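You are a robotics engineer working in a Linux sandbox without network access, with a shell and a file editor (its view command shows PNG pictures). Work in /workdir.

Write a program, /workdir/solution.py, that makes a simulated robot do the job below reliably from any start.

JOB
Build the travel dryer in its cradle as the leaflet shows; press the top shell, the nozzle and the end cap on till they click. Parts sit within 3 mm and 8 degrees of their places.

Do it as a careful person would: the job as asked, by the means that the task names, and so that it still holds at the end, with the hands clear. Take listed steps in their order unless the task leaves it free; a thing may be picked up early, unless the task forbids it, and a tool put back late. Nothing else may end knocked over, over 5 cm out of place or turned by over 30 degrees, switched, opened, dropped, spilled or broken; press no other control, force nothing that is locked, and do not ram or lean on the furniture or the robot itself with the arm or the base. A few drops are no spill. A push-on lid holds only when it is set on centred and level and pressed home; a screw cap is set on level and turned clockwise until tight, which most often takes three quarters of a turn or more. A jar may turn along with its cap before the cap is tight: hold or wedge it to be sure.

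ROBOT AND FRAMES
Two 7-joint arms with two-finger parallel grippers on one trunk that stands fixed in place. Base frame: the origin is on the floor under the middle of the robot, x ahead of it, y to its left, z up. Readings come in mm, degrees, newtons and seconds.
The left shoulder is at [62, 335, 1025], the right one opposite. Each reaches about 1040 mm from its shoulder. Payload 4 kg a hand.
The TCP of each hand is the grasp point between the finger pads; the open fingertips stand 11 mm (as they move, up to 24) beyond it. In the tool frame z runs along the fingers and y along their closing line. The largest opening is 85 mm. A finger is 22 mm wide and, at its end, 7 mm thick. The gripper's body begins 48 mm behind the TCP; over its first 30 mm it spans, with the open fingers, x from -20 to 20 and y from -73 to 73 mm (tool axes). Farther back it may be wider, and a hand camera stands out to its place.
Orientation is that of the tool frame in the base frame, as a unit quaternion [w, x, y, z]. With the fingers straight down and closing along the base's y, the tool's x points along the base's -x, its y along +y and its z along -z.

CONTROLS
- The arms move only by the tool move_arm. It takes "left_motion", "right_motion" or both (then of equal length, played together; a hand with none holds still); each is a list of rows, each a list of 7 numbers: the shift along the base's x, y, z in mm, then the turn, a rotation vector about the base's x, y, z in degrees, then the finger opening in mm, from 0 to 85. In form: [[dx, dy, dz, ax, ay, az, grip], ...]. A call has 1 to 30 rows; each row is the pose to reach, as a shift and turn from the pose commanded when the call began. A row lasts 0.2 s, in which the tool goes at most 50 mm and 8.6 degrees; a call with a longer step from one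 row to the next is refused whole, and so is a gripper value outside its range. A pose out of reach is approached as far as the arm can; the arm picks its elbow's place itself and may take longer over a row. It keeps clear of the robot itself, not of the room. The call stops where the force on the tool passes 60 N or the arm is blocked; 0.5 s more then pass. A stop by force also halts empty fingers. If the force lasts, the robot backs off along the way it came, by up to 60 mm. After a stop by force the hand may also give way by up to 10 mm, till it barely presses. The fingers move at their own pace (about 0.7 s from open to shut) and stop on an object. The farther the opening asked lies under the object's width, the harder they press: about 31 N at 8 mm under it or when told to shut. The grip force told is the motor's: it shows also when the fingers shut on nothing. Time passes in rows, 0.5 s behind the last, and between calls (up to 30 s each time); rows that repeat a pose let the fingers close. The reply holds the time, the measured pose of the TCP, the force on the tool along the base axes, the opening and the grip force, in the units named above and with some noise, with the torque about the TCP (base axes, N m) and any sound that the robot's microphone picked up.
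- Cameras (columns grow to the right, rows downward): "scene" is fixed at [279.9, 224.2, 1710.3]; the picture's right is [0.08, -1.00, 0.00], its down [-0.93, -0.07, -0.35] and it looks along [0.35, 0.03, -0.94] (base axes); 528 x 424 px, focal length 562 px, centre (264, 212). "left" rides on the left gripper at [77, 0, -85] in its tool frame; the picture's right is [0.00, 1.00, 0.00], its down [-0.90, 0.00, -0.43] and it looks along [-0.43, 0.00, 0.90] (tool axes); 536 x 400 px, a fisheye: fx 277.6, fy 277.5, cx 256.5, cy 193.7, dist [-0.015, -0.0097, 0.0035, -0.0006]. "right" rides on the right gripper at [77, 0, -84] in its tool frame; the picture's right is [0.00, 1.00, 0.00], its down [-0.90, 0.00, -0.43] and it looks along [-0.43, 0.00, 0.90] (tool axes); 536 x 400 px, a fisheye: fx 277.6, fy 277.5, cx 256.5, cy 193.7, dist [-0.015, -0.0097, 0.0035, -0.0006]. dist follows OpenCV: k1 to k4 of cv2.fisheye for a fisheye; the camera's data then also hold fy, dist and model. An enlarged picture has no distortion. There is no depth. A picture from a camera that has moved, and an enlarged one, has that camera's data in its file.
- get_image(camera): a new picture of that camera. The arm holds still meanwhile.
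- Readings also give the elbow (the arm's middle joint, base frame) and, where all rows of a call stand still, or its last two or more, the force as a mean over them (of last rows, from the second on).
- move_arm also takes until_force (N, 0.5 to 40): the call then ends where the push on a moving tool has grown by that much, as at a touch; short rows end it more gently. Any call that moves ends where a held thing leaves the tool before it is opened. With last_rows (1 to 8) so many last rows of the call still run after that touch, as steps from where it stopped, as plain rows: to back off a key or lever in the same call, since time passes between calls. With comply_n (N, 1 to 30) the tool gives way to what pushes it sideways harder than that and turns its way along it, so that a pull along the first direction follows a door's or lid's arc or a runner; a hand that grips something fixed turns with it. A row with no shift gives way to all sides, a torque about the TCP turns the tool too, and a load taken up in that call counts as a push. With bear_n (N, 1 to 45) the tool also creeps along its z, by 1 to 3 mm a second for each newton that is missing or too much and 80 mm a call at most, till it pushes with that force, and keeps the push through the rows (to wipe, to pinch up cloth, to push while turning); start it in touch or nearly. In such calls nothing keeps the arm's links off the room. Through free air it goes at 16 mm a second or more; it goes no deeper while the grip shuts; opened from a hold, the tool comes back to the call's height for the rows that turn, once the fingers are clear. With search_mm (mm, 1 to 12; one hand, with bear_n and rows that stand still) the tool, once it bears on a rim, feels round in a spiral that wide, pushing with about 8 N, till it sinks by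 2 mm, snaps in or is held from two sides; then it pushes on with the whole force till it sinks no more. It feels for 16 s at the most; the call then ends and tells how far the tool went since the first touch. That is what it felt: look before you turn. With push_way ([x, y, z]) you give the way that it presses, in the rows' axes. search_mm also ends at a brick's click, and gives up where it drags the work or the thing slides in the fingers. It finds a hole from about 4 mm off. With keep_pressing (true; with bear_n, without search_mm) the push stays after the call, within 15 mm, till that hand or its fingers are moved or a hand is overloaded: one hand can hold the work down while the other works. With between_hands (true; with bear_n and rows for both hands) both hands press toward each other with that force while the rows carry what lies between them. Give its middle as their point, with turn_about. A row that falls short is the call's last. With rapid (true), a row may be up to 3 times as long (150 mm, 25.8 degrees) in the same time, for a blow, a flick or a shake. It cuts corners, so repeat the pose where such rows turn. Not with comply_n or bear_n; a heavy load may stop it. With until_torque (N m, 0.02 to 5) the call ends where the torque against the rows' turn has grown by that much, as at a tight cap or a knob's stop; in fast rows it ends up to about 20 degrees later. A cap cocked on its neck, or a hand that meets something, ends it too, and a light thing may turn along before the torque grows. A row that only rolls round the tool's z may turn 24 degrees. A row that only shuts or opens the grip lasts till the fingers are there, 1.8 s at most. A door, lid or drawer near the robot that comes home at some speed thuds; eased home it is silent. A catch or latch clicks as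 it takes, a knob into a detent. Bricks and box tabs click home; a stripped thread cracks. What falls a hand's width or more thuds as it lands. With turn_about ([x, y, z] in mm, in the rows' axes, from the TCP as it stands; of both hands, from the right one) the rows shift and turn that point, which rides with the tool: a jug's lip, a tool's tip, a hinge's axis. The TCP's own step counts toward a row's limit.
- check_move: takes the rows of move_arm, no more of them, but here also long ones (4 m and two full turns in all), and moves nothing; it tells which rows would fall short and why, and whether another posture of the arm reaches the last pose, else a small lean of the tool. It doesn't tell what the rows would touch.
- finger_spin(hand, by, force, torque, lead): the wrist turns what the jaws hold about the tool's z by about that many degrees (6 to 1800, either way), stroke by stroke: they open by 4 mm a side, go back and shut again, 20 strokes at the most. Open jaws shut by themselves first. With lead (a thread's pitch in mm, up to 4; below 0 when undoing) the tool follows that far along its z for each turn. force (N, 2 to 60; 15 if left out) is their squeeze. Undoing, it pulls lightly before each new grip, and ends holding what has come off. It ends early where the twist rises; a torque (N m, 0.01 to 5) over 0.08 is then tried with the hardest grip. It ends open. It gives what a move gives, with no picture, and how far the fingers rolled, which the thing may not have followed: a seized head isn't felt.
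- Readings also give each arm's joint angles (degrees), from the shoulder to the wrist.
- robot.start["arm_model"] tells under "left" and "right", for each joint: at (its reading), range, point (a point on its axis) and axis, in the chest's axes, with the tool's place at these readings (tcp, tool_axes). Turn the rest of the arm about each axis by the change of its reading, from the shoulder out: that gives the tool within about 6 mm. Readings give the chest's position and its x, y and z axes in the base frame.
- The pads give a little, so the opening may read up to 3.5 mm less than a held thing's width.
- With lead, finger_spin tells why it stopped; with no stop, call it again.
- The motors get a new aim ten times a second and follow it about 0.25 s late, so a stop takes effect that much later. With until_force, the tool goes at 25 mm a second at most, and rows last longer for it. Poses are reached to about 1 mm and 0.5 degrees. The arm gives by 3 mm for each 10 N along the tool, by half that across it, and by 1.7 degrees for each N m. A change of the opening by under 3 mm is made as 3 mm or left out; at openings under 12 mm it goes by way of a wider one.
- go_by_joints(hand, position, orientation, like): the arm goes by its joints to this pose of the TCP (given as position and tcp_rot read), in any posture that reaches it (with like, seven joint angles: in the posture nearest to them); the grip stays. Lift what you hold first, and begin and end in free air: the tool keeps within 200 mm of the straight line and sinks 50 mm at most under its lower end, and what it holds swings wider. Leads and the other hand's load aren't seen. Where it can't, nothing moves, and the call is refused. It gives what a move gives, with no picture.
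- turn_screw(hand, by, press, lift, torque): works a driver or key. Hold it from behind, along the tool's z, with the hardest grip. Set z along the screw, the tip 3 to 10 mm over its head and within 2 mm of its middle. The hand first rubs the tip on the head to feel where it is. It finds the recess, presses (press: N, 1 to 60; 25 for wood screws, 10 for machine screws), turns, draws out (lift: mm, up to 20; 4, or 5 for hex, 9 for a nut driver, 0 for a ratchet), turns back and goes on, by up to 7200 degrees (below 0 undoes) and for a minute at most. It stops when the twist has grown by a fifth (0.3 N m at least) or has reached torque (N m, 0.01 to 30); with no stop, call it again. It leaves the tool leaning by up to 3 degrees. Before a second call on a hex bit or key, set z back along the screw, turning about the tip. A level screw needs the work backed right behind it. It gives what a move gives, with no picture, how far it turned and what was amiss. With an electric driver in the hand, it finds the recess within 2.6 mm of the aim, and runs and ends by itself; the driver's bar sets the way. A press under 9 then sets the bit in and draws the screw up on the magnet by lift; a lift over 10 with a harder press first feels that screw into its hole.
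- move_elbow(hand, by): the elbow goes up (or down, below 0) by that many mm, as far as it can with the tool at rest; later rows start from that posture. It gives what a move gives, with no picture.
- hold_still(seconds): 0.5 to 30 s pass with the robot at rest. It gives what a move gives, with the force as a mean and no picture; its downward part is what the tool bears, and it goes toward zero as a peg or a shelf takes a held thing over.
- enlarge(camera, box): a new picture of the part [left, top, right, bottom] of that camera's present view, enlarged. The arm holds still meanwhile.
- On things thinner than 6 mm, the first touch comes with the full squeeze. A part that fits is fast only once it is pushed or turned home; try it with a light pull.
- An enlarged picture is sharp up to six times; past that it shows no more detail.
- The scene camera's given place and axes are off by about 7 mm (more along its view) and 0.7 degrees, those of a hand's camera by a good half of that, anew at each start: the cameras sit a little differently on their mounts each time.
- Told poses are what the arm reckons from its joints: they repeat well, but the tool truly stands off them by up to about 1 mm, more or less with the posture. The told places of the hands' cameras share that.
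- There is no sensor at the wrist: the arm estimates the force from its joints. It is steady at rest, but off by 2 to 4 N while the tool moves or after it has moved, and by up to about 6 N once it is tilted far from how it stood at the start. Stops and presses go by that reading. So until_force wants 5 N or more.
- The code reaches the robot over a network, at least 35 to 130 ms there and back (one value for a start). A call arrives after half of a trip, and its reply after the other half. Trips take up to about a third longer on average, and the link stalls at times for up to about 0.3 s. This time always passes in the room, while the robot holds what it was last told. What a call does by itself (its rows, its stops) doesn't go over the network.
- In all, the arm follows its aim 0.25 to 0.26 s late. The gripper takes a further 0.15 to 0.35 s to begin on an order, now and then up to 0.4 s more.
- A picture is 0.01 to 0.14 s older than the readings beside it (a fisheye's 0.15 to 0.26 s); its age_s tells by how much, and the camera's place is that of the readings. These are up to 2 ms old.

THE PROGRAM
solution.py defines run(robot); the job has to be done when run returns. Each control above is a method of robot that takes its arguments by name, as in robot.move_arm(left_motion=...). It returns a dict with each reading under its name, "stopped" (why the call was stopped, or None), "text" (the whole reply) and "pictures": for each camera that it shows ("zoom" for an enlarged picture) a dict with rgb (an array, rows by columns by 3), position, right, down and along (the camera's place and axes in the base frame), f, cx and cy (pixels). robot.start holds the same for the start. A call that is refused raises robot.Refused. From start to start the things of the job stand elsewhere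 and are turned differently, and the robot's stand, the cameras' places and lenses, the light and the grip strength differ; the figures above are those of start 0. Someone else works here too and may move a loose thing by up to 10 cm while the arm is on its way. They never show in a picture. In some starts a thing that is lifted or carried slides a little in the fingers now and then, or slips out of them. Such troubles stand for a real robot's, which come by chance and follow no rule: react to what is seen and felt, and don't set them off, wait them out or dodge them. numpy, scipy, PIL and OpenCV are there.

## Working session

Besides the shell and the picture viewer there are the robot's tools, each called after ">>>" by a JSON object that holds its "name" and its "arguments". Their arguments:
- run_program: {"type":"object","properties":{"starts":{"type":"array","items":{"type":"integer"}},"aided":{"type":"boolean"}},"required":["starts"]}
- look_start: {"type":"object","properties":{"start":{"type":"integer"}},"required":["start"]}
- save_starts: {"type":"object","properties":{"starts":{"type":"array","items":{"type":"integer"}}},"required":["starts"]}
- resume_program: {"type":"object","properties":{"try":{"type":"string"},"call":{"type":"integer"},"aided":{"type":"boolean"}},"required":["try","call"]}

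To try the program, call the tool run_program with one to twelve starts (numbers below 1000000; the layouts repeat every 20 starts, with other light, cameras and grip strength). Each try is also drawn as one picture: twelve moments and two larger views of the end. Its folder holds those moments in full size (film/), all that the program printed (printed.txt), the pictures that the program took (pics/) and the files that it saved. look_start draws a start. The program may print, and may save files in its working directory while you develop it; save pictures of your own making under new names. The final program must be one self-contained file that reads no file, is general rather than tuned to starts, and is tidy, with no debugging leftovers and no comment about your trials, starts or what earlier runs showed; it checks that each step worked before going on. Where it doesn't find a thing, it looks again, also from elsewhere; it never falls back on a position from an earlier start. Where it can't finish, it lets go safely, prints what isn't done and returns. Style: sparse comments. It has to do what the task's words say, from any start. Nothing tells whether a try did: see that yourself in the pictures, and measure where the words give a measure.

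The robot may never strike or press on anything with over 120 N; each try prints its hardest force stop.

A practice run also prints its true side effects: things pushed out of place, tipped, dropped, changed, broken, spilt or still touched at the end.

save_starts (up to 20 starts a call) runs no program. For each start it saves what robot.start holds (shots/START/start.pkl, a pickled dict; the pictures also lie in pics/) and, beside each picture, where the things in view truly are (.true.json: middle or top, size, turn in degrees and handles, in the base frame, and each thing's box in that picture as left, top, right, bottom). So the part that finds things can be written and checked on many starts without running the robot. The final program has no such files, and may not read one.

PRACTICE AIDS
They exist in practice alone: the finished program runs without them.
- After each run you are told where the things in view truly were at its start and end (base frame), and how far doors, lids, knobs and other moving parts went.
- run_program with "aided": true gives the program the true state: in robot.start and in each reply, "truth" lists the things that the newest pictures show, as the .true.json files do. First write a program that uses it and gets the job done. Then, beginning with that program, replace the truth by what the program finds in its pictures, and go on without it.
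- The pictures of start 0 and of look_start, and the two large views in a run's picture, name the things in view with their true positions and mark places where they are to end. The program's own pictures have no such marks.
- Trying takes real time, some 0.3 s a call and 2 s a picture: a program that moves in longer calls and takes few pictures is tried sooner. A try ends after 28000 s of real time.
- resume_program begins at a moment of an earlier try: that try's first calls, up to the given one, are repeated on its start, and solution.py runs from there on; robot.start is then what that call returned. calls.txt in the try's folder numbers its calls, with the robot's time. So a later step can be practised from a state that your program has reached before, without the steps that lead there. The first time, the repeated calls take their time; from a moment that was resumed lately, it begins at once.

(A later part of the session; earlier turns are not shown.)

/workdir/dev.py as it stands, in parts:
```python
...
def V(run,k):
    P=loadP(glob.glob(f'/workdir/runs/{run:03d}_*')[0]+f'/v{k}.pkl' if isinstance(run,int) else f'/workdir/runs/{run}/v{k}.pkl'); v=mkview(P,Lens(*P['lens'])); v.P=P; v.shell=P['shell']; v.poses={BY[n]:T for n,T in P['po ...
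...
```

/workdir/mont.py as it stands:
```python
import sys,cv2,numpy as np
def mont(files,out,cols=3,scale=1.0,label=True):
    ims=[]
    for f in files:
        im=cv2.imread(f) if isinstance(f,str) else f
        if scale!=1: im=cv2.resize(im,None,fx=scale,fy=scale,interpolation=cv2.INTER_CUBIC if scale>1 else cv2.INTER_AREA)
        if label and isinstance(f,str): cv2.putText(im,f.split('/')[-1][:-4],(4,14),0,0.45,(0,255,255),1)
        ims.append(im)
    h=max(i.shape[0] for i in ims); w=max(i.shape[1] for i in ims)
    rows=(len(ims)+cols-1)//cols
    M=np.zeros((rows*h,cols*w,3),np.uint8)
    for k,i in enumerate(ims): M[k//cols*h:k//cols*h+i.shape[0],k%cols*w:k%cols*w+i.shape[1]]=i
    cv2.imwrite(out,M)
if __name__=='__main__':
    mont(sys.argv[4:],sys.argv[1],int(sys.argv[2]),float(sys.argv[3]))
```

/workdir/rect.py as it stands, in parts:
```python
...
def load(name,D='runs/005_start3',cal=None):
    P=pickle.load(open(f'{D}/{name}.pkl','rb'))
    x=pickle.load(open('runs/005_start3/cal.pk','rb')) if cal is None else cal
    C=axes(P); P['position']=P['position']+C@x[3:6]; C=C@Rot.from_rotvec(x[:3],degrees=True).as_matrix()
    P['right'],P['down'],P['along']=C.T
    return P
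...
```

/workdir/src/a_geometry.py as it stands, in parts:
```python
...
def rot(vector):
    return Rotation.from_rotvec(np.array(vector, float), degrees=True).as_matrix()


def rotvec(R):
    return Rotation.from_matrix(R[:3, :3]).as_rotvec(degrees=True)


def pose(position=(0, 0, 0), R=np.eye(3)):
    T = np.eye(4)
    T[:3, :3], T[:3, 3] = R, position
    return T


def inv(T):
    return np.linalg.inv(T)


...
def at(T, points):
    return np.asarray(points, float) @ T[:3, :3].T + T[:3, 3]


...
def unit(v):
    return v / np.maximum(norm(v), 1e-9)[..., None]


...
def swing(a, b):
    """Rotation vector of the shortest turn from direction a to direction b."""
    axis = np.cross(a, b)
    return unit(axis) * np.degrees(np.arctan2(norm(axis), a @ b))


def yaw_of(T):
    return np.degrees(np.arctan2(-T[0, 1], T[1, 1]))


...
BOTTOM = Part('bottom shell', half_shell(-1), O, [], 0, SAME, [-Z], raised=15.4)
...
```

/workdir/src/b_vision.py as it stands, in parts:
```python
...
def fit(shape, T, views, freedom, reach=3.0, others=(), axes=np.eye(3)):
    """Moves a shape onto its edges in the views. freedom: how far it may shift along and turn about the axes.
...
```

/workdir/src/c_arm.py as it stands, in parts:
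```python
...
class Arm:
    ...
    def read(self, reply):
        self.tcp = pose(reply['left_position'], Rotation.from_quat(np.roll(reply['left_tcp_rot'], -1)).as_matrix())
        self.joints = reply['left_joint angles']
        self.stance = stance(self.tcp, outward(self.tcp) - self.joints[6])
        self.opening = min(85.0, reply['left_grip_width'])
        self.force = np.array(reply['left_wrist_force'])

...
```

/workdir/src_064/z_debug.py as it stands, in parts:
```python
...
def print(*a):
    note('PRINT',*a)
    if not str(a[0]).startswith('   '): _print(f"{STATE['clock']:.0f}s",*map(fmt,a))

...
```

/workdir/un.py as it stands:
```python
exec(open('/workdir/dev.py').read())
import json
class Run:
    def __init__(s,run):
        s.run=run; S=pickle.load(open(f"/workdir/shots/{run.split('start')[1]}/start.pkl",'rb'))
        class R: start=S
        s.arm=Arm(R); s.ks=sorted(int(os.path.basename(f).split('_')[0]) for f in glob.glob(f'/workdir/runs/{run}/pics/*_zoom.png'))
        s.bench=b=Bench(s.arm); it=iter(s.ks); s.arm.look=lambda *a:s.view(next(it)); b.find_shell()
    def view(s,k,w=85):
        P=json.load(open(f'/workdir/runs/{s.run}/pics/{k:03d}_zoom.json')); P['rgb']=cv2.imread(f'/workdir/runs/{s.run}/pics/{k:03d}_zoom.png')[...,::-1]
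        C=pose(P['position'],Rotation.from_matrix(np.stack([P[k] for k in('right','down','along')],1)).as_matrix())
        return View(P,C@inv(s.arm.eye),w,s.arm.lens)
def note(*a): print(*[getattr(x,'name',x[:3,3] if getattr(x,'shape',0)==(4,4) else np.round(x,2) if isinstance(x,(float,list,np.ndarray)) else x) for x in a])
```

>>> {"name": "run_program", "arguments": {"starts": [422,414,419,416,417,420,305,103,3,7,11,15], "aided": true}}

```text
start 422: the program ran to its end; ended at 50 s after 29 calls; force stops 0; side effects: none; picture: runs/066_start422/film.png
truly, at the start (base frame, mm): heater middle [757.0, 365.0, 760.0], turned 176.0 degrees; fan motor middle [825.0, 482.0, 760.0], turned -107.0 degrees; mouth grille middle [682.0, 370.0, 761.0], turned 0.0 degrees; intake screen middle [682.0, 450.0, 764.0], turned 0.0 degrees; cold shot button middle [579.0, -29.0, 750.0], turned -77.0 degrees; switch block middle [570.0, 87.0, 750.0], turned 125.0 degrees; capacitor middle [554.0, 234.0, 750.0], turned 53.0 degrees; cord inlet middle [818.0, 235.0, 750.0], turned -66.0 degrees; top shell middle [731.0, 69.0, 763.0], turned -86.0 degrees; slim nozzle middle [596.0, 360.0, 766.0], turned 90.0 degrees; end cap middle [595.0, 461.0, 769.0], turned 180.0 degrees
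truly, at the end (base frame, mm): heater middle [757.0, 365.0, 760.0], turned 176.0 degrees; fan motor middle [825.0, 482.0, 760.0], turned -107.0 degrees; mouth grille middle [682.0, 370.0, 761.0], turned 0.0 degrees; intake screen middle [682.0, 450.0, 764.0], turned 0.0 degrees; cold shot button middle [579.0, -29.0, 750.0], turned -77.0 degrees; switch block middle [570.0, 87.0, 750.0], turned 125.0 degrees; capacitor middle [554.0, 234.0, 750.0], turned 53.0 degrees; cord inlet middle [818.0, 235.0, 750.0], turned -66.0 degrees; top shell middle [731.0, 69.0, 763.0], turned -86.0 degrees; slim nozzle middle [596.0, 360.0, 766.0], turned 90.0 degrees; end cap middle [595.0, 461.0, 769.0], turned 180.0 degrees; bottom shell middle [690.0, 243.0, 771.0], turned -90.0 degrees; travel dryer leaflet middle [943.0, 224.0, 873.0], turned -90.0 degrees; new fan middle [668.0, -103.0, 752.0], turned -90.0 degrees; filter cap middle [728.0, -238.0, 884.0], turned -25.0 degrees; lint basket middle [728.0, -238.0, 883.0], turned -90.0 degrees
[743.59 242.11 785.3 ] {'name': 'bottom shell', 'centre': [690.0, 243.0, 771.0], 'size': [148.0, 166.0, 30.0], 'yaw': -90.0, 'tilt': 0, 'foot_top_z': [756.0, 786.0]}

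start 414: the program ran to its end; ended at 52 s after 29 calls; force stops 0; side effects: none; picture: runs/066_start414/film.png
truly, at the start (base frame, mm): heater middle [747.0, 439.0, 760.0], turned -173.0 degrees; fan motor middle [767.0, 526.0, 760.0], turned -134.0 degrees; mouth grille middle [682.0, 420.0, 761.0], turned 0.0 degrees; intake screen middle [682.0, 500.0, 764.0], turned 0.0 degrees; cold shot button middle [553.0, 35.0, 750.0], turned -74.0 degrees; switch block middle [554.0, 231.0, 750.0], turned -173.0 degrees; capacitor middle [801.0, 278.0, 750.0], turned -8.0 degrees; cord inlet middle [600.0, -56.0, 750.0], turned -142.0 degrees; top shell middle [730.0, 102.0, 763.0], turned -94.0 degrees; slim nozzle middle [596.0, 410.0, 766.0], turned 90.0 degrees; end cap middle [595.0, 511.0, 769.0], turned 180.0 degrees; bottom shell middle [690.0, 293.0, 771.0], turned -90.0 degrees
truly, at the end (base frame, mm): heater middle [747.0, 439.0, 760.0], turned -173.0 degrees; fan motor middle [767.0, 526.0, 760.0], turned -134.0 degrees; mouth grille middle [682.0, 420.0, 761.0], turned 0.0 degrees; intake screen middle [682.0, 500.0, 764.0], turned 0.0 degrees; cold shot button middle [553.0, 35.0, 750.0], turned -74.0 degrees; switch block middle [554.0, 231.0, 750.0], turned -173.0 degrees; capacitor middle [801.0, 278.0, 750.0], turned -8.0 degrees; cord inlet middle [600.0, -56.0, 750.0], turned -142.0 degrees; top shell middle [730.0, 102.0, 763.0], turned -94.0 degrees; slim nozzle middle [596.0, 410.0, 766.0], turned 90.0 degrees; end cap middle [595.0, 511.0, 769.0], turned 180.0 degrees; bottom shell middle [690.0, 293.0, 771.0], turned -90.0 degrees; travel dryer leaflet middle [935.0, 295.0, 873.0], turned -90.0 degrees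; new fan middle [668.0, -53.0, 752.0], turned -90.0 degrees; little funnel middle [703.0, -416.0, 762.0], turned -90.0 degrees; blow-dryer body middle [749.0, -142.0, 813.0], turned -25.0 degrees
[744.22 292.07 785.3 ] {'name': 'bottom shell', 'centre': [690.0, 293.0, 771.0], 'size': [148.0, 166.0, 30.0], 'yaw': -90.0, 'tilt': 0, 'foot_top_z': [756.0, 786.0]}

start 419: the program ran to its end; ended at 52 s after 29 calls; force stops 0; side effects: none; picture: runs/066_start419/film.png
truly, at the start (base frame, mm): heater middle [763.0, 409.0, 760.0], turned -174.0 degrees; fan motor middle [761.0, 521.0, 760.0], turned -140.0 degrees; mouth grille middle [682.0, 420.0, 761.0], turned 0.0 degrees; intake screen middle [682.0, 500.0, 764.0], turned 0.0 degrees; cold shot button middle [576.0, 327.0, 750.0], turned 91.0 degrees; switch block middle [580.0, 52.0, 750.0], turned 84.0 degrees; capacitor middle [558.0, -28.0, 750.0], turned 180.0 degrees; cord inlet middle [584.0, 100.0, 750.0], turned 126.0 degrees; top shell middle [706.0, 79.0, 763.0], turned 85.0 degrees; slim nozzle middle [596.0, 410.0, 766.0], turned 90.0 degrees; end cap middle [595.0, 511.0, 769.0], turned 180.0 degrees; new fan middle [668.0, -53.0, 752.0], turned -90.0 degrees; bottom shell middle [690.0, 293.0, 771.0], turned -90.0 degrees; filter cap middle [728.0, -188.0, 884.0], turned -25.0 degrees; lint basket middle [728.0, -188.0, 883.0], turned -90.0 degrees
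truly, at the end (base frame, mm): heater middle [763.0, 409.0, 760.0], turned -174.0 degrees; fan motor middle [761.0, 521.0, 760.0], turned -140.0 degrees; mouth grille middle [682.0, 420.0, 761.0], turned 0.0 degrees; intake screen middle [682.0, 500.0, 764.0], turned 0.0 degrees; cold shot button middle [576.0, 327.0, 750.0], turned 91.0 degrees; switch block middle [580.0, 52.0, 750.0], turned 84.0 degrees; capacitor middle [558.0, -28.0, 750.0], turned 180.0 degrees; cord inlet middle [584.0, 100.0, 750.0], turned 126.0 degrees; top shell middle [706.0, 79.0, 763.0], turned 85.0 degrees; slim nozzle middle [596.0, 410.0, 766.0], turned 90.0 degrees; end cap middle [595.0, 511.0, 769.0], turned 180.0 degrees; bottom shell middle [690.0, 293.0, 771.0], turned -90.0 degrees; travel dryer leaflet middle [931.0, 315.0, 873.0], turned -91.0 degrees; new fan middle [668.0, -53.0, 752.0], turned -90.0 degrees; little funnel middle [703.0, -416.0, 762.0], turned -90.0 degrees; blow-dryer body middle [749.0, -142.0, 813.0], turned -25.0 degrees
[744.27 292.46 785.3 ] {'name': 'bottom shell', 'centre': [690.0, 293.0, 771.0], 'size': [148.0, 166.0, 30.0], 'yaw': -90.0, 'tilt': 0, 'foot_top_z': [756.0, 786.0]}

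start 416: the program ran to its end; ended at 51 s after 29 calls; force stops 0; side effects: none; picture: runs/066_start416/film.png
truly, at the start (base frame, mm): heater middle [775.0, 432.0, 760.0], turned 169.0 degrees; fan motor middle [702.0, 543.0, 760.0], turned -114.0 degrees; mouth grille middle [682.0, 420.0, 761.0], turned 0.0 degrees; intake screen middle [682.0, 500.0, 764.0], turned 0.0 degrees; cold shot button middle [604.0, 101.0, 750.0], turned 122.0 degrees; switch block middle [553.0, 175.0, 750.0], turned 63.0 degrees; capacitor middle [563.0, 57.0, 750.0], turned -112.0 degrees; cord inlet middle [795.0, -10.0, 750.0], turned 140.0 degrees; top shell middle [730.0, 98.0, 763.0], turned -90.0 degrees; slim nozzle middle [596.0, 410.0, 766.0], turned 90.0 degrees; end cap middle [595.0, 511.0, 769.0], turned 180.0 degrees; square lotion bottle middle [708.0, -483.0, 779.0], turned -82.0 degrees; little funnel middle [703.0, -416.0, 762.0], turned -90.0 degrees; kit caddy middle [738.0, -621.0, 754.0], turned -90.0 degrees; square spray bottle middle [788.0, -483.0, 779.0], turned -82.0 degrees; square shampoo bottle middle [788.0, -416.0, 779.0], turned -82.0 degrees
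truly, at the end (base frame, mm): heater middle [775.0, 432.0, 760.0], turned 169.0 degrees; fan motor middle [702.0, 543.0, 760.0], turned -114.0 degrees; mouth grille middle [682.0, 420.0, 761.0], turned 0.0 degrees; intake screen middle [682.0, 500.0, 764.0], turned 0.0 degrees; cold shot button middle [604.0, 101.0, 750.0], turned 122.0 degrees; switch block middle [553.0, 175.0, 750.0], turned 63.0 degrees; capacitor middle [563.0, 57.0, 750.0], turned -112.0 degrees; cord inlet middle [795.0, -10.0, 750.0], turned 140.0 degrees; top shell middle [730.0, 98.0, 763.0], turned -90.0 degrees; slim nozzle middle [596.0, 410.0, 766.0], turned 90.0 degrees; end cap middle [595.0, 511.0, 769.0], turned 180.0 degrees; bottom shell middle [690.0, 293.0, 771.0], turned -90.0 degrees; travel dryer leaflet middle [926.0, 289.0, 873.0], turned -89.0 degrees; new fan middle [668.0, -53.0, 752.0], turned -90.0 degrees; filter cap middle [728.0, -188.0, 884.0], turned -25.0 degrees; blow-dryer body middle [750.0, -142.0, 813.0], turned -25.0 degrees
[743.64 292.44 785.3 ] {'name': 'bottom shell', 'centre': [690.0, 293.0, 771.0], 'size': [148.0, 166.0, 30.0], 'yaw': -90.0, 'tilt': 0, 'foot_top_z': [756.0, 786.0]}

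start 417: the program ran to its end; ended at 53 s after 29 calls; force stops 0; side effects: none; picture: runs/066_start417/film.png
truly, at the start (base frame, mm): heater middle [776.0, 407.0, 760.0], turned -174.0 degrees; fan motor middle [748.0, 513.0, 760.0], turned -109.0 degrees; mouth grille middle [682.0, 420.0, 761.0], turned 0.0 degrees; intake screen middle [682.0, 500.0, 764.0], turned 0.0 degrees; cold shot button middle [577.0, 315.0, 750.0], turned -89.0 degrees; switch block middle [569.0, 230.0, 750.0], turned 105.0 degrees; capacitor middle [717.0, 448.0, 750.0], turned 174.0 degrees; cord inlet middle [558.0, 94.0, 750.0], turned -162.0 degrees; top shell middle [677.0, 88.0, 761.0], turned -89.0 degrees; slim nozzle middle [596.0, 410.0, 766.0], turned 90.0 degrees; end cap middle [595.0, 511.0, 769.0], turned 180.0 degrees; filter cap middle [728.0, -188.0, 884.0], turned -25.0 degrees
truly, at the end (base frame, mm): heater middle [776.0, 407.0, 760.0], turned -174.0 degrees; fan motor middle [748.0, 513.0, 760.0], turned -109.0 degrees; mouth grille middle [682.0, 420.0, 761.0], turned 0.0 degrees; intake screen middle [682.0, 500.0, 764.0], turned 0.0 degrees; cold shot button middle [577.0, 315.0, 750.0], turned -89.0 degrees; switch block middle [569.0, 230.0, 750.0], turned 105.0 degrees; capacitor middle [717.0, 448.0, 750.0], turned 174.0 degrees; cord inlet middle [558.0, 94.0, 750.0], turned -162.0 degrees; top shell middle [677.0, 88.0, 761.0], turned -89.0 degrees; slim nozzle middle [596.0, 410.0, 766.0], turned 90.0 degrees; end cap middle [595.0, 511.0, 769.0], turned 180.0 degrees; bottom shell middle [690.0, 293.0, 771.0], turned -90.0 degrees; travel dryer leaflet middle [933.0, 301.0, 873.0], turned -88.0 degrees;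 new fan middle [668.0, -53.0, 752.0], turned -90.0 degrees; blow-dryer body middle [749.0, -142.0, 813.0], turned -25.0 degrees; filter cap middle [728.0, -188.0, 884.0], turned -25.0 degrees
[743.56 292.98 785.3 ] {'name': 'bottom shell', 'centre': [690.0, 293.0, 771.0], 'size': [148.0, 166.0, 30.0], 'yaw': -90.0, 'tilt': 0, 'foot_top_z': [756.0, 786.0]}

start 420: the program ran to its end; ended at 52 s after 29 calls; force stops 0; side effects: none; picture: runs/066_start420/film.png
truly, at the start (base frame, mm): heater middle [750.0, 412.0, 760.0], turned -168.0 degrees; fan motor middle [773.0, 499.0, 760.0], turned -85.0 degrees; mouth grille middle [682.0, 420.0, 761.0], turned 0.0 degrees; intake screen middle [682.0, 500.0, 764.0], turned 0.0 degrees; cold shot button middle [608.0, -9.0, 750.0], turned -133.0 degrees; switch block middle [567.0, 216.0, 750.0], turned 95.0 degrees; capacitor middle [568.0, 270.0, 750.0], turned -33.0 degrees; cord inlet middle [803.0, 296.0, 750.0], turned 40.0 degrees; top shell middle [713.0, 110.0, 763.0], turned -100.0 degrees; slim nozzle middle [596.0, 410.0, 766.0], turned 90.0 degrees; end cap middle [595.0, 511.0, 769.0], turned 180.0 degrees; bottom shell middle [690.0, 293.0, 771.0], turned -90.0 degrees; new fan middle [668.0, -53.0, 752.0], turned -90.0 degrees; filter cap middle [728.0, -188.0, 884.0], turned -25.0 degrees
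truly, at the end (base frame, mm): heater middle [750.0, 412.0, 760.0], turned -168.0 degrees; fan motor middle [773.0, 499.0, 760.0], turned -85.0 degrees; mouth grille middle [682.0, 420.0, 761.0], turned 0.0 degrees; intake screen middle [682.0, 500.0, 764.0], turned 0.0 degrees; cold shot button middle [608.0, -9.0, 750.0], turned -133.0 degrees; switch block middle [567.0, 216.0, 750.0], turned 95.0 degrees; capacitor middle [568.0, 270.0, 750.0], turned -33.0 degrees; cord inlet middle [803.0, 296.0, 750.0], turned 40.0 degrees; top shell middle [713.0, 110.0, 763.0], turned -100.0 degrees; slim nozzle middle [596.0, 410.0, 766.0], turned 90.0 degrees; end cap middle [595.0, 511.0, 769.0], turned 180.0 degrees; bottom shell middle [690.0, 293.0, 771.0], turned -90.0 degrees; travel dryer leaflet middle [933.0, 301.0, 873.0], turned -90.0 degrees; new fan middle [668.0, -53.0, 752.0], turned -90.0 degrees; blow-dryer body middle [749.0, -142.0, 813.0], turned -25.0 degrees; filter cap middle [728.0, -188.0, 884.0], turned -25.0 degrees
[743.51 291.79 785.3 ] {'name': 'bottom shell', 'centre': [690.0, 293.0, 771.0], 'size': [148.0, 166.0, 30.0], 'yaw': -90.0, 'tilt': 0, 'foot_top_z': [756.0, 786.0]}

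start 305: the program ran to its end; ended at 51 s after 29 calls; force stops 0; side effects: none; picture: runs/066_start305/film.png
truly, at the start (base frame, mm): heater middle [794.0, 542.0, 760.0], turned -171.0 degrees; fan motor middle [784.0, 610.0, 760.0], turned -96.0 degrees; mouth grille middle [682.0, 520.0, 761.0], turned 0.0 degrees; intake screen middle [682.0, 600.0, 764.0], turned 0.0 degrees; cold shot button middle [573.0, 418.0, 750.0], turned -72.0 degrees; switch block middle [604.0, 254.0, 750.0], turned 74.0 degrees; capacitor middle [590.0, 100.0, 750.0], turned 131.0 degrees; cord inlet middle [565.0, 197.0, 750.0], turned 96.0 degrees; top shell middle [734.0, 195.0, 763.0], turned -92.0 degrees; slim nozzle middle [596.0, 510.0, 766.0], turned 90.0 degrees; end cap middle [595.0, 611.0, 769.0], turned 180.0 degrees; bottom shell middle [690.0, 393.0, 771.0], turned -90.0 degrees; filter cap middle [728.0, -88.0, 884.0], turned -25.0 degrees; lint basket middle [728.0, -88.0, 883.0], turned -90.0 degrees; new fan middle [668.0, 47.0, 752.0], turned -90.0 degrees; blow-dryer body middle [750.0, -42.0, 813.0], turned -25.0 degrees
truly, at the end (base frame, mm): heater middle [794.0, 542.0, 760.0], turned -171.0 degrees; fan motor middle [784.0, 610.0, 760.0], turned -96.0 degrees; mouth grille middle [682.0, 520.0, 761.0], turned 0.0 degrees; intake screen middle [682.0, 600.0, 764.0], turned 0.0 degrees; cold shot button middle [573.0, 418.0, 750.0], turned -72.0 degrees; switch block middle [604.0, 254.0, 750.0], turned 74.0 degrees; capacitor middle [590.0, 100.0, 750.0], turned 131.0 degrees; cord inlet middle [565.0, 197.0, 750.0], turned 96.0 degrees; top shell middle [734.0, 195.0, 763.0], turned -92.0 degrees; slim nozzle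 middle [596.0, 510.0, 766.0], turned 90.0 degrees; end cap middle [595.0, 611.0, 769.0], turned 180.0 degrees; bottom shell middle [690.0, 393.0, 771.0], turned -90.0 degrees; travel dryer leaflet middle [935.0, 395.0, 873.0], turned -90.0 degrees; new fan middle [668.0, 47.0, 752.0], turned -90.0 degrees; blow-dryer body middle [750.0, -42.0, 813.0], turned -25.0 degrees; filter cap middle [728.0, -88.0, 884.0], turned -25.0 degrees
[743.81 393.04 785.3 ] {'name': 'bottom shell', 'centre': [690.0, 393.0, 771.0], 'size': [148.0, 166.0, 30.0], 'yaw': -90.0, 'tilt': 0, 'foot_top_z': [756.0, 786.0]}

start 103: the program ran to its end; ended at 51 s after 29 calls; force stops 0; side effects: none; picture: runs/066_start103/film.png
truly, at the start (base frame, mm): heater middle [766.0, 425.0, 760.0], turned 152.0 degrees; fan motor middle [830.0, 521.0, 760.0], turned -130.0 degrees; mouth grille middle [682.0, 420.0, 761.0], turned 0.0 degrees; intake screen middle [682.0, 500.0, 764.0], turned 0.0 degrees; cold shot button middle [623.0, 182.0, 750.0], turned -84.0 degrees; switch block middle [568.0, 178.0, 750.0], turned 60.0 degrees; capacitor middle [593.0, 11.0, 750.0], turned -13.0 degrees; cord inlet middle [562.0, 288.0, 750.0], turned 100.0 degrees; top shell middle [730.0, 98.0, 763.0], turned -90.0 degrees; slim nozzle middle [596.0, 410.0, 766.0], turned 90.0 degrees; end cap middle [595.0, 511.0, 769.0], turned 180.0 degrees; new fan middle [668.0, -53.0, 752.0], turned -90.0 degrees; filter cap middle [728.0, -188.0, 884.0], turned -25.0 degrees; bottom shell middle [690.0, 293.0, 771.0], turned -90.0 degrees; blow-dryer body middle [749.0, -142.0, 813.0], turned -25.0 degrees
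truly, at the end (base frame, mm): heater middle [766.0, 425.0, 760.0], turned 152.0 degrees; fan motor middle [830.0, 521.0, 760.0], turned -130.0 degrees; mouth grille middle [682.0, 420.0, 761.0], turned 0.0 degrees; intake screen middle [682.0, 500.0, 764.0], turned 0.0 degrees; cold shot button middle [623.0, 182.0, 750.0], turned -84.0 degrees; switch block middle [568.0, 178.0, 750.0], turned 60.0 degrees; capacitor middle [593.0, 11.0, 750.0], turned -13.0 degrees; cord inlet middle [562.0, 288.0, 750.0], turned 100.0 degrees; top shell middle [730.0, 98.0, 763.0], turned -90.0 degrees; slim nozzle middle [596.0, 410.0, 766.0], turned 90.0 degrees; end cap middle [595.0, 511.0, 769.0], turned 180.0 degrees; bottom shell middle [690.0, 293.0, 771.0], turned -90.0 degrees; travel dryer leaflet middle [939.0, 255.0, 873.0], turned -91.0 degrees; new fan middle [668.0, -53.0, 752.0], turned -90.0 degrees; blow-dryer body middle [749.0, -142.0, 813.0], turned -25.0 degrees; filter cap middle [728.0, -188.0, 884.0], turned -25.0 degrees
[743.24 292.94 785.3 ] {'name': 'bottom shell', 'centre': [690.0, 293.0, 771.0], 'size': [148.0, 166.0, 30.0], 'yaw': -90.0, 'tilt': 0, 'foot_top_z': [756.0, 786.0]}

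start 3: the program ran to its end; ended at 51 s after 29 calls; force stops 0; side effects: none; picture: runs/066_start3/film.png
truly, at the start (base frame, mm): heater middle [765.0, 425.0, 760.0], turned 152.0 degrees; fan motor middle [830.0, 521.0, 760.0], turned -130.0 degrees; mouth grille middle [682.0, 420.0, 761.0], turned 0.0 degrees; intake screen middle [682.0, 500.0, 764.0], turned 0.0 degrees; cold shot button middle [623.0, 182.0, 750.0], turned -84.0 degrees; switch block middle [568.0, 179.0, 750.0], turned 60.0 degrees; capacitor middle [593.0, 11.0, 750.0], turned -13.0 degrees; cord inlet middle [561.0, 288.0, 750.0], turned 100.0 degrees; top shell middle [730.0, 98.0, 763.0], turned -90.0 degrees; slim nozzle middle [596.0, 410.0, 766.0], turned 90.0 degrees; end cap middle [595.0, 511.0, 769.0], turned 180.0 degrees; bottom shell middle [690.0, 293.0, 771.0], turned -90.0 degrees; filter cap middle [728.0, -188.0, 884.0], turned -25.0 degrees; lint basket middle [728.0, -188.0, 883.0], turned -90.0 degrees
truly, at the end (base frame, mm): heater middle [765.0, 425.0, 760.0], turned 152.0 degrees; fan motor middle [830.0, 521.0, 760.0], turned -130.0 degrees; mouth grille middle [682.0, 420.0, 761.0], turned 0.0 degrees; intake screen middle [682.0, 500.0, 764.0], turned 0.0 degrees; cold shot button middle [623.0, 182.0, 750.0], turned -84.0 degrees; switch block middle [568.0, 179.0, 750.0], turned 60.0 degrees; capacitor middle [593.0, 11.0, 750.0], turned -13.0 degrees; cord inlet middle [561.0, 288.0, 750.0], turned 100.0 degrees; top shell middle [730.0, 98.0, 763.0], turned -90.0 degrees; slim nozzle middle [596.0, 410.0, 766.0], turned 90.0 degrees; end cap middle [595.0, 511.0, 769.0], turned 180.0 degrees; bottom shell middle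 [690.0, 293.0, 771.0], turned -90.0 degrees; travel dryer leaflet middle [939.0, 255.0, 873.0], turned -91.0 degrees; new fan middle [668.0, -53.0, 752.0], turned -90.0 degrees; blow-dryer body middle [750.0, -142.0, 813.0], turned -25.0 degrees; filter cap middle [728.0, -188.0, 884.0], turned -25.0 degrees
[744.39 292.93 785.3 ] {'name': 'bottom shell', 'centre': [690.0, 293.0, 771.0], 'size': [148.0, 166.0, 30.0], 'yaw': -90.0, 'tilt': 0, 'foot_top_z': [756.0, 786.0]}

start 7: the program ran to its end; ended at 50 s after 29 calls; force stops 0; side effects: none; picture: runs/066_start7/film.png
truly, at the start (base frame, mm): heater middle [775.0, 369.0, 760.0], turned 169.0 degrees; fan motor middle [752.0, 445.0, 760.0], turned -117.0 degrees; mouth grille middle [682.0, 370.0, 761.0], turned 0.0 degrees; intake screen middle [682.0, 450.0, 764.0], turned 0.0 degrees; cold shot button middle [543.0, 254.0, 750.0], turned 90.0 degrees; switch block middle [567.0, 71.0, 750.0], turned -127.0 degrees; capacitor middle [577.0, 281.0, 750.0], turned 67.0 degrees; cord inlet middle [614.0, -78.0, 750.0], turned 40.0 degrees; top shell middle [703.0, 73.0, 759.0], turned -92.0 degrees; slim nozzle middle [596.0, 360.0, 766.0], turned 90.0 degrees; end cap middle [595.0, 461.0, 769.0], turned 180.0 degrees; new fan middle [668.0, -103.0, 752.0], turned -90.0 degrees; filter cap middle [728.0, -238.0, 884.0], turned -25.0 degrees; lint basket middle [728.0, -238.0, 883.0], turned -90.0 degrees
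truly, at the end (base frame, mm): heater middle [775.0, 369.0, 760.0], turned 169.0 degrees; fan motor middle [752.0, 445.0, 760.0], turned -117.0 degrees; mouth grille middle [682.0, 370.0, 761.0], turned 0.0 degrees; intake screen middle [682.0, 450.0, 764.0], turned 0.0 degrees; cold shot button middle [543.0, 254.0, 750.0], turned 90.0 degrees; switch block middle [567.0, 71.0, 750.0], turned -127.0 degrees; capacitor middle [577.0, 281.0, 750.0], turned 67.0 degrees; cord inlet middle [614.0, -78.0, 750.0], turned 40.0 degrees; top shell middle [703.0, 73.0, 759.0], turned -92.0 degrees; slim nozzle middle [596.0, 360.0, 766.0], turned 90.0 degrees; end cap middle [595.0, 461.0, 769.0], turned 180.0 degrees; bottom shell middle [690.0, 243.0, 771.0], turned -90.0 degrees; travel dryer leaflet middle [935.0, 245.0, 873.0], turned -90.0 degrees; new fan middle [668.0, -103.0, 752.0], turned -90.0 degrees; filter cap middle [728.0, -238.0, 884.0], turned -25.0 degrees; lint basket middle [728.0, -238.0, 883.0], turned -90.0 degrees
[743.39 242.57 785.3 ] {'name': 'bottom shell', 'centre': [690.0, 243.0, 771.0], 'size': [148.0, 166.0, 30.0], 'yaw': -90.0, 'tilt': 0, 'foot_top_z': [756.0, 786.0]}

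start 11: the program ran to its end; ended at 51 s after 29 calls; force stops 0; side effects: none; picture: runs/066_start11/film.png
truly, at the start (base frame, mm): heater middle [791.0, 440.0, 760.0], turned 154.0 degrees; fan motor middle [754.0, 515.0, 760.0], turned -95.0 degrees; mouth grille middle [682.0, 420.0, 761.0], turned 0.0 degrees; intake screen middle [682.0, 500.0, 764.0], turned 0.0 degrees; cold shot button middle [608.0, 114.0, 750.0], turned 62.0 degrees; switch block middle [589.0, 179.0, 750.0], turned -169.0 degrees; capacitor middle [572.0, 332.0, 750.0], turned -86.0 degrees; cord inlet middle [577.0, 58.0, 750.0], turned 46.0 degrees; top shell middle [733.0, 107.0, 761.0], turned -4.0 degrees; slim nozzle middle [596.0, 410.0, 766.0], turned 90.0 degrees; end cap middle [595.0, 511.0, 769.0], turned 180.0 degrees; new fan middle [668.0, -53.0, 752.0], turned -90.0 degrees; filter cap middle [728.0, -188.0, 884.0], turned -25.0 degrees
truly, at the end (base frame, mm): heater middle [791.0, 440.0, 760.0], turned 154.0 degrees; fan motor middle [754.0, 515.0, 760.0], turned -95.0 degrees; mouth grille middle [682.0, 420.0, 761.0], turned 0.0 degrees; intake screen middle [682.0, 500.0, 764.0], turned 0.0 degrees; cold shot button middle [608.0, 114.0, 750.0], turned 62.0 degrees; switch block middle [589.0, 179.0, 750.0], turned -169.0 degrees; capacitor middle [572.0, 332.0, 750.0], turned -86.0 degrees; cord inlet middle [577.0, 58.0, 750.0], turned 46.0 degrees; top shell middle [733.0, 107.0, 761.0], turned -4.0 degrees; slim nozzle middle [596.0, 410.0, 766.0], turned 90.0 degrees; end cap middle [595.0, 511.0, 769.0], turned 180.0 degrees; bottom shell middle [690.0, 293.0, 771.0], turned -90.0 degrees; travel dryer leaflet middle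 [943.0, 302.0, 873.0], turned -89.0 degrees; new fan middle [668.0, -53.0, 752.0], turned -90.0 degrees; blow-dryer body middle [749.0, -142.0, 813.0], turned -25.0 degrees; filter cap middle [728.0, -188.0, 884.0], turned -25.0 degrees
[742.26 294.12 785.3 ] {'name': 'bottom shell', 'centre': [690.0, 293.0, 771.0], 'size': [148.0, 166.0, 30.0], 'yaw': -90.0, 'tilt': 0, 'foot_top_z': [756.0, 786.0]}

start 15: the program ran to its end; ended at 51 s after 29 calls; force stops 0; side effects: none; picture: runs/066_start15/film.png
truly, at the start (base frame, mm): heater middle [777.0, 378.0, 760.0], turned -153.0 degrees; fan motor middle [794.0, 458.0, 760.0], turned -81.0 degrees; mouth grille middle [682.0, 370.0, 761.0], turned 0.0 degrees; intake screen middle [682.0, 450.0, 764.0], turned 0.0 degrees; cold shot button middle [569.0, 157.0, 750.0], turned -120.0 degrees; switch block middle [568.0, 42.0, 750.0], turned -56.0 degrees; capacitor middle [690.0, 486.0, 750.0], turned -138.0 degrees; cord inlet middle [544.0, 105.0, 750.0], turned -178.0 degrees; top shell middle [715.0, 43.0, 763.0], turned -96.0 degrees; slim nozzle middle [596.0, 360.0, 766.0], turned 90.0 degrees; end cap middle [595.0, 461.0, 769.0], turned 180.0 degrees; bottom shell middle [690.0, 243.0, 771.0], turned -90.0 degrees
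truly, at the end (base frame, mm): heater middle [777.0, 378.0, 760.0], turned -153.0 degrees; fan motor middle [794.0, 458.0, 760.0], turned -81.0 degrees; mouth grille middle [682.0, 370.0, 761.0], turned 0.0 degrees; intake screen middle [682.0, 450.0, 764.0], turned 0.0 degrees; cold shot button middle [569.0, 157.0, 750.0], turned -120.0 degrees; switch block middle [568.0, 42.0, 750.0], turned -56.0 degrees; capacitor middle [690.0, 486.0, 750.0], turned -138.0 degrees; cord inlet middle [544.0, 105.0, 750.0], turned -178.0 degrees; top shell middle [715.0, 43.0, 763.0], turned -96.0 degrees; slim nozzle middle [596.0, 360.0, 766.0], turned 90.0 degrees; end cap middle [595.0, 461.0, 769.0], turned 180.0 degrees; bottom shell middle [690.0, 243.0, 771.0], turned -90.0 degrees; travel dryer leaflet middle [935.0, 205.0, 873.0], turned -89.0 degrees; new fan middle [668.0, -103.0, 752.0], turned -90.0 degrees; filter cap middle [728.0, -238.0, 884.0], turned -25.0 degrees; blow-dryer body middle [749.0, -192.0, 813.0], turned -25.0 degrees
[743.41 242.31 785.3 ] {'name': 'bottom shell', 'centre': [690.0, 243.0, 771.0], 'size': [148.0, 166.0, 30.0], 'yaw': -90.0, 'tilt': 0, 'foot_top_z': [756.0, 786.0]}
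```

```bash
cd /workdir && cp final_064.py solution.py; ls runs | tail -13; cat dev.py
```

```text
064_start423
066_start103
066_start11
066_start15
066_start3
066_start305
066_start414
066_start416
066_start417
066_start419
066_start420
066_start422
066_start7
import glob,pickle,os
for f in sorted(glob.glob('/workdir/src/[a-e]_*.py')): exec(compile(open(f).read(),f,'exec'))
from mont import mont
np.set_printoptions(precision=2,suppress=True,linewidth=200)
BY={p.name:p for p in PARTS+[BOTTOM]}; SHAPES={k:p.shape for k,p in BY.items()}
NAME={'slim nozzle':'nozzle'}
def loadP(path):
    P=pickle.load(open(path,'rb'))
    if isinstance(P,dict) and 'lens' in P: P['rgb']=cv2.imdecode(P['rgb'],1)
    return P
def V(run,k):
    P=loadP(glob.glob(f'/workdir/runs/{run:03d}_*')[0]+f'/v{k}.pkl' if isinstance(run,int) else f'/workdir/runs/{run}/v{k}.pkl'); v=mkview(P,Lens(*P['lens'])); v.P=P; v.shell=P['shell']; v.poses={BY[n]:T for n,T in P['poses'].items()}; return v
def note(*a): pass
def mkview(P,mount):
    return View(P,pose(*P['tool']),min(85,P['w']),mount)
def mount0(P):
    C=np.stack([P[k] for k in('right','down','along')],1); return pose(C.T@(P['position']-P['tool'][0]))
def draw(view,shape,T,others=(),im=None,up=1,crop=False):
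    if im is None:
        im=(255*(view.rgb[...,::-1]/255)**.7).astype(np.uint8); im=cv2.resize(im,None,fx=up,fy=up,interpolation=cv2.INTER_CUBIC)
    p,al,ac,tr,st=view.edges(shape,T,others); ol=tr>.5
    uv=(view.project(p)+.5)*up-.5
    for q,o in zip(uv,ol): cv2.circle(im,(int(q[0]*16),int(q[1]*16)),14,(0,255,0) if o else (255,0,255),-1,cv2.LINE_AA,4)
    if crop and len(uv):
        c=(uv.min(0)+uv.max(0))/2; r=np.ptp(uv,axis=0).max()*.62; im=cv2.resize(cv2.getRectSubPix(im,(int(2*r),int(2*r)),tuple(c.tolist())),(crop,crop),interpolation=cv2.INTER_AREA)
    return im
def truth_pose(t):
    n=NAME.get(t['name'],t['name']); c=np.array(t['centre']); y=t['yaw']
    if n=='bottom shell': return pose(c+[53,0,14.6])
    R=rot(Z*{'heater':y+180,'fan motor':y+112.5}.get(n,0 if n in('nozzle','end cap','mouth grille','intake screen') else y+90))
    P=np.vstack([s.points for s in SHAPES[n]]); return pose(c-R@((P.min(0)+P.max(0))/2),R)

def lens0(P):
    L=Lens(mount0(P)); v=mkview(P,L)
    g=np.stack(np.meshgrid(np.arange(560,820,4.),np.arange(100,500,4.),[740.],indexing='ij'),-1)[:,:,0]
    c=v.sample(v.rgb,g).reshape(-1,3); L.mat=np.median(c[c[:,2]>c[:,0]*.95],0); return L
def cal(n):
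    M,m,T=pickle.load(open(f'runs/021_start{n}/cal.pk','rb')); return Lens(M,m),T
def lens3():
    Ps=[loadP(f) for f in sorted(glob.glob('/workdir/runs/005_start3/f*.pkl'))]
    m=np.mean([mount0(P)[:3,3] for P in Ps],0); x=loadP('/workdir/runs/005_start3/cal.pk')
    L=Lens(pose(m)@pose(x[3:6],rot(x[:3]))); L.mat=np.array([113.,128,130]); return L
def truth_of(part): return ''
```

```bash
cd /workdir && cat > t66.py <<'EOF'
exec(open('/workdir/dev.py').read())
def halfway(T,U): return pose((T+U)[:3,3]/2, rot(Z*(yaw_of(T)+yaw_of(U))/2))
def align(views, shape, T):
    for _ in range(3):
        a,b=(fit(shape,T,[view],[3,3,0,0,0,2],2)[0] for view in views)
        T=halfway(a,b); view=views[0]; c=[-45,0,0]
        turn=swing(*(unit(at(inv(view.told)@U,c)) for U in (a,T)))
        view.lens.mount=pose(R=rot(turn))@view.lens.mount
    return T
for r in sorted(glob.glob('runs/066_*')):
    r=os.path.basename(r); vs=[V(r,k) for k in range(1,11)]; L=vs[-1].lens; T0=vs[-1].shell
    for v in vs: v.lens=L
    def show(tag):
        E=np.array([fit(BOTTOM.shape,T0,[v],[3,3,0,0,0,2],2)[0][:2,3] for v in vs]); m=(E[2]+E[3])/2
        print(r[4:],tag,rotvec(L.mount),m,' '.join(f'{e[0]:4.1f},{e[1]:4.1f}|' for e in E-m),'rms %.2f'%np.sqrt(((E-m)**2).sum(1).mean()))
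    show('old'); align(vs[2:4],BOTTOM.shape,T0); show('new')
EOF
python3 t66.py
```

```text
start103 old [-0.06  0.03  0.16] [743.26 292.73]  0.8, 0.6| -0.0, 0.2|  0.2,-0.2| -0.2, 0.2| -1.0, 1.0|  0.7, 0.1| -0.6,-1.7|  0.1,-0.2| -0.3, 0.3|  0.3,-0.0| rms 0.87
start103 new [-0.21  0.11  0.2 ] [743.25 292.75]  0.3, 0.3| -0.3,-0.0| -0.0, 0.1|  0.0,-0.1| -0.9, 0.9|  0.5,-0.1| -0.7,-1.5| -0.2,-0.0| -0.3,-0.0| -0.1,-0.4| rms 0.72
start11 old [ 0.09 -0.18  0.26] [742.08 293.7 ]  1.6, 0.8|  0.2, 0.4| -0.3,-0.4|  0.3, 0.4|  0.3, 0.8|  1.1, 0.3|  0.2,-0.9|  0.6,-0.2|  0.7, 0.5|  1.0,-0.4| rms 0.96
start11 new [-0.12 -0.3   0.21] [742.08 293.68]  0.9, 1.3| -0.3, 0.8|  0.0, 0.1| -0.0,-0.1|  0.1, 0.6|  0.8, 0.6|  0.4,-0.7|  0.7, 0.3|  0.2, 0.2|  0.4, 0.2| rms 0.78
start15 old [ 0.36 -0.42  0.11] [742.83 243.03]  1.7, 2.1|  0.6,-0.7|  0.0,-0.6| -0.0, 0.6| -0.1, 0.7|  0.8,-0.1| -0.2,-1.1| -0.1,-0.5|  0.4, 0.1|  1.2,-2.5| rms 1.40
start15 new [ 0.02 -0.42  0.11] [742.83 243.05]  0.6, 2.1| -0.1,-0.7|  0.0, 0.1| -0.0,-0.1| -0.1, 0.4|  0.4,-0.0| -0.2,-0.7| -0.5, 0.2|  0.1,-0.5|  0.2,-2.5| rms 1.15
start3 old [ 0.42 -0.32  0.3 ] [743.99 292.45]  1.6, 0.8|  0.4, 0.5| -0.1,-0.7|  0.1, 0.7| -0.5, 0.7|  1.1,-0.0| -0.4,-1.1| -0.0,-0.6| -0.2, 1.5|  0.8,-2.2| rms 1.25
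start3 new [ 0.02 -0.35  0.29] [743.98 292.47]  0.3, 0.9| -0.5, 0.6|  0.0, 0.1| -0.0,-0.1| -0.5, 0.3|  0.6, 0.1| -0.3,-0.6| -0.3, 0.2| -0.6, 0.7| -0.4,-2.1| rms 0.89
start305 old [ 0.03 -0.04  0.05] [743.4  392.21]  1.7,-1.0|  0.4, 0.8|  0.1,-1.0| -0.1, 1.0| -0.6, 0.7|  0.8,-0.4| -0.0,-0.7| -0.7,-1.7|  0.3, 0.8|  0.9,-0.2| rms 1.17
start305 new [-0.48 -0.01  0.07] [743.4  392.23]  0.1,-1.3| -0.7, 0.7| -0.0, 0.1|  0.0,-0.1| -0.6, 0.2|  0.2,-0.4| -0.0,-0.1| -1.2,-0.8| -0.1,-0.2| -0.7,-0.2| rms 0.77
start414 old [ 0.23  0.33 -0.16] [743.32 292.56]  2.0, 0.3|  0.9,-0.5| -0.1,-1.0|  0.1, 1.0| -0.4, 0.7|  0.6,-0.3| -0.6,-1.1| -0.2,-1.1|  0.4, 0.8|  1.3,-0.6| rms 1.19
start414 new [-0.29  0.29 -0.18] [743.32 292.57]  0.4, 0.4| -0.2,-0.4|  0.0, 0.1| -0.0,-0.1| -0.4, 0.1| -0.1,-0.2| -0.5,-0.5| -0.6,-0.0| -0.1,-0.1| -0.3,-0.4| rms 0.43
start416 old [0.21 0.07 0.03] [743.15 292.14]  1.3, 0.5|  0.5, 0.3| -0.1,-0.6|  0.1, 0.6| -0.0, 0.9|  1.2,-0.0|  0.0,-0.8|  0.2,-0.4|  0.4, 0.7|  1.2,-0.1| rms 0.91
start416 new [-0.15  0.04  0.02] [743.15 292.17]  0.1, 0.6| -0.3, 0.3|  0.0, 0.1| -0.0,-0.1| -0.1, 0.5|  0.7, 0.1|  0.1,-0.4| -0.0, 0.3| -0.0, 0.1|  0.1,-0.0| rms 0.41
start417 old [ 0.24 -0.28  0.44] [743.82 293.19] -0.0,-0.5| -0.3,-0.2|  0.3, 0.0| -0.3,-0.0| -1.0,-0.0| -0.0,-0.2| -1.0,-1.1| -0.8,-1.1| -0.3, 0.1| -0.9,-0.2| rms 0.81
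start417 new [ 0.22 -0.16  0.49] [743.82 293.2 ] -0.1,-0.9| -0.3,-0.5| -0.0, 0.1|  0.0,-0.1| -0.9,-0.0| -0.1,-0.5| -1.1,-1.0| -1.0,-1.2| -0.1,-0.1| -0.9,-0.6| rms 0.90
start419 old [0.83 0.06 0.15] [742.77 292.5 ]  2.0, 0.6|  1.5,-0.0| -0.3,-1.3|  0.3, 1.3| -0.1, 1.0|  1.3, 0.1|  0.1,-1.2|  0.7,-1.5|  0.3, 0.9|  1.7,-2.5| rms 1.64
start419 new [ 0.16 -0.04  0.11] [742.77 292.48] -0.1, 1.1|  0.1, 0.3|  0.0, 0.1| -0.0,-0.1| -0.2, 0.3|  0.4, 0.4|  0.2,-0.4|  0.3,-0.1| -0.5,-0.2| -0.4,-2.0| rms 0.81
start420 old [ 0.12  0.4  -0.41] [742.21 292.25]  2.1, 0.4|  1.3,-0.5| -0.2,-1.1|  0.2, 1.1| -0.4, 1.8|  1.9,-0.7| -0.4,-2.0|  0.4,-1.3|  0.8, 0.4|  1.4,-3.3| rms 1.90
start420 new [-0.46  0.31 -0.43] [742.21 292.32]  0.3, 0.6|  0.0,-0.3|  0.0,-0.0| -0.0, 0.0| -0.5, 1.2|  1.1,-0.5| -0.3,-1.4|  0.1,-0.1|  0.1,-0.7| -0.4,-3.1| rms 1.28
start422 old [0.96 0.01 0.28] [743.43 242.75]  1.1, 1.8|  0.2,-0.6| -0.3,-0.5|  0.3, 0.5|  0.0, 0.2|  0.9,-0.3| -0.5,-1.3|  0.1,-0.6|  0.6, 0.4|  1.2,-3.0| rms 1.40
start422 new [ 0.66 -0.1   0.23] [743.43 242.76]  0.1, 2.2| -0.5,-0.4|  0.0, 0.1| -0.0,-0.1| -0.1,-0.2|  0.6,-0.0| -0.4,-1.0|  0.1, 0.1|  0.1,-0.0|  0.3,-2.5| rms 1.15
start7 old [ 0.23 -0.04  0.47] [742.93 242.4 ]  1.4, 2.3|  0.5, 0.2|  0.4,-0.3| -0.4, 0.3| -0.3, 0.7|  0.5, 0.1| -0.3,-0.9|  0.1,-0.4|  0.1, 0.5|  1.4, 0.1| rms 1.09
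start7 new [0.03 0.1  0.53] [742.92 242.42]  0.8, 1.8|  0.0,-0.2| -0.0, 0.1|  0.0,-0.1| -0.1, 0.5|  0.3,-0.1| -0.5,-0.5| -0.3,-0.2|  0.2, 0.0|  0.8,-0.4| rms 0.75
```

```bash
cd /workdir && cat > t67.py <<'EOF'
exec(open('/workdir/un.py').read())
R=Run('064_start422'); L=R.arm.lens
print('064',L.mount[:3,3],rotvec(L.mount),R.bench.shell[:3,3], R.ks[:4])
v=V('066_start422',10); print('066',v.lens.mount[:3,3],rotvec(v.lens.mount),v.shell[:3,3])
a=R.view(R.ks[0]); b=V('066_start422',1); print(a.tcp[:3,3],rotvec(a.tcp),b.tcp[:3,3],rotvec(b.tcp),b.opening)
a=R.view(R.ks[1]); b=V('066_start422',2); print(a.tcp[:3,3],rotvec(a.tcp),b.tcp[:3,3],rotvec(b.tcp),b.opening)
for lens in L,v.lens:
  for w in a,b:
    w.lens=lens
    for x in (740,743,746):
        T,s=fit(BOTTOM.shape,pose([x,242.5,785.3]),[w],[3,3,0,0,0,2],2); print(T[:3,3],round(s,2),end=' | ')
    print()
EOF
python3 t67.py; grep -n "" runs/064_start422/calls.txt | head -12; cat runs/064_start422/printed.txt
```

```text
shell 0.67 0.85 [746.55 242.55 785.3 ]
064 [   0.02  -32.82 -110.76] [ 1.01 -0.09  0.22] [746.55 242.55 785.3 ] [6, 9, 11, 13]
066 [  -0.15  -32.91 -110.76] [0.96 0.01 0.28] [743.59 242.11 785.3 ]
[682.7  299.98 960.25] [-179.74    0.1    -0.25] [680.2 299.6 959.3] [179.88  -0.54   0.  ] 85
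[702.57 245.24 910.23] [179.96   0.03  -0.21] [699.1 245.  911. ] [-179.77   -0.54   -0.18] 85
[746.55 242.54 785.3 ] 0.91 | [746.55 242.55 785.3 ] 0.91 | [746.55 242.55 785.3 ] 0.91 | 
[743.69 242.37 785.3 ] 0.9 | [743.69 242.37 785.3 ] 0.9 | [743.69 242.37 785.3 ] 0.9 | 
[746.45 242.29 785.3 ] 0.91 | [746.45 242.29 785.3 ] 0.91 | [746.45 242.29 785.3 ] 0.91 | 
[743.59 242.11 785.3 ] 0.9 | [743.59 242.11 785.3 ] 0.9 | [743.59 242.11 785.3 ] 0.9 | 
1:1 5.5 s move_arm
2:2 13.2 s go_by_joints
3:3 15.2 s move_arm
4:4 15.2 s enlarge
5:5 18.4 s move_arm
6:6 18.5 s enlarge
7:7 20.3 s move_arm
8:8 20.3 s enlarge
9:9 22.2 s move_arm
10:10 22.2 s enlarge
11:11 24.0 s move_arm
12:12 24.1 s enlarge
fan motor: it does not sit in its place; trying again
fan motor: it does not sit in its place; trying again
fan motor: the hand has no way to take it; trying again
fan motor: it is not between the fingers as it should be; trying again
fan motor: the hand has no way to take it; trying again
fan motor: it is not between the fingers as it should be; trying again
fan motor: it slipped from the fingers; trying again
fan motor: it slipped from the fingers; trying again
switch block: it is not between the fingers as it should be; trying again
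```

```bash
cd /workdir && ls runs/064_start422/pics | head -8; ls runs/066_start422/pics | head -8; for f in runs/064_start422/pics/006_zoom.json runs/066_start422/pics/006_zoom.json runs/064_start422/pics/009_zoom.json runs/066_start422/pics/009_zoom.json; do cat $f | tr -d ' \n'; echo; done; ls shots/422 shots/422/pics; cat shots/422/pics/*left.json | tr -d ' \n'; echo; cat runs/064_start422/pics/000_left.json | tr -d ' \n'; echo; cat runs/066_start422/pics/000_left.json | tr -d ' \n'
python3 - <<'EOF'
import pickle
S=pickle.load(open('/workdir/shots/422/start.pkl','rb')); print(); print(S['left_position'],S['left_tcp_rot'],{k:v for k,v in S['pictures']['left'].items() if k!='rgb'})
EOF
```

```text
000_left.json
000_left.png
000_right.json
000_right.png
000_scene.json
000_scene.png
006_zoom.json
006_zoom.png
000_left.json
000_left.png
000_right.json
000_right.png
000_scene.json
000_scene.png
006_zoom.json
006_zoom.png
{"position":[758.0,299.3,1044.4],"right":[-0.0001,-1.0,-0.0049],"down":[-0.9037,-0.0021,0.4281],"along":[-0.4281,0.0044,-0.9037],"f":268.4,"cx":266.7,"cy":297.8,"age_s":0.205}
{"position":[758.1,299.4,1043.5],"right":[-0.0043,-1.0,0.0006],"down":[-0.9029,0.0041,0.4297],"along":[-0.4297,0.0013,-0.9029],"f":268.4,"cx":271.3,"cy":297.9,"age_s":0.182}
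{"position":[778.3,245.1,994.0],"right":[0.0014,-1.0,0.0003],"down":[-0.9016,-0.0011,0.4327],"along":[-0.4327,-0.0009,-0.9016],"f":444.2,"cx":270.3,"cy":334.1,"age_s":0.208}
{"position":[777.0,245.2,995.2],"right":[0.0049,-1.0,-0.004],"down":[-0.9039,-0.0061,0.4277],"along":[-0.4277,0.0016,-0.9039],"f":444.4,"cx":267.8,"cy":334.0,"age_s":0.191}
shots/422:
pics
start.pkl

shots/422/pics:
000_left.json
000_left.png
000_left.true.json
000_right.json
000_right.png
000_right.true.json
000_scene.json
000_scene.png
000_scene.true.json
{"position":[367.4,444.3,1180.7],"right":[0.0009,1.0,0.0017],"down":[0.9017,-0.0016,0.4324],"along":[0.4324,0.0011,-0.9017],"f":277.6,"cx":256.5,"cy":193.7,"fy":277.5,"dist":[-0.015,-0.0097,0.0035,-0.0006],"model":"fisheye","age_s":0.189}
{"position":[367.4,444.3,1180.7],"right":[0.0009,1.0,0.0017],"down":[0.9017,-0.0016,0.4324],"along":[0.4324,0.0011,-0.9017],"f":277.6,"cx":256.5,"cy":193.7,"fy":277.5,"dist":[-0.015,-0.0097,0.0035,-0.0006],"model":"fisheye","age_s":0.189}
{"position":[367.4,444.3,1180.7],"right":[0.0009,1.0,0.0017],"down":[0.9017,-0.0016,0.4324],"along":[0.4324,0.0011,-0.9017],"f":277.6,"cx":256.5,"cy":193.7,"fy":277.5,"dist":[-0.015,-0.0097,0.0035,-0.0006],"model":"fisheye","age_s":0.189}
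[443.1, 444.1, 1096.9] [0.001, 0.001, 1.0, 0.001] {'position': array([ 367.4,  444.3, 1180.7]), 'right': array([9.0e-04, 1.0e+00, 1.7e-03]), 'down': array([ 0.9017, -0.0016,  0.4324]), 'along': array([ 0.4324,  0.0011, -0.9017]), 'f': 277.6, 'cx': 256.5, 'cy': 193.7, 'fy': 277.5, 'dist': array([-0.015 , -0.0097,  0.0035, -0.0006]), 'model': 'fisheye', 'age_s': 0.189}
```

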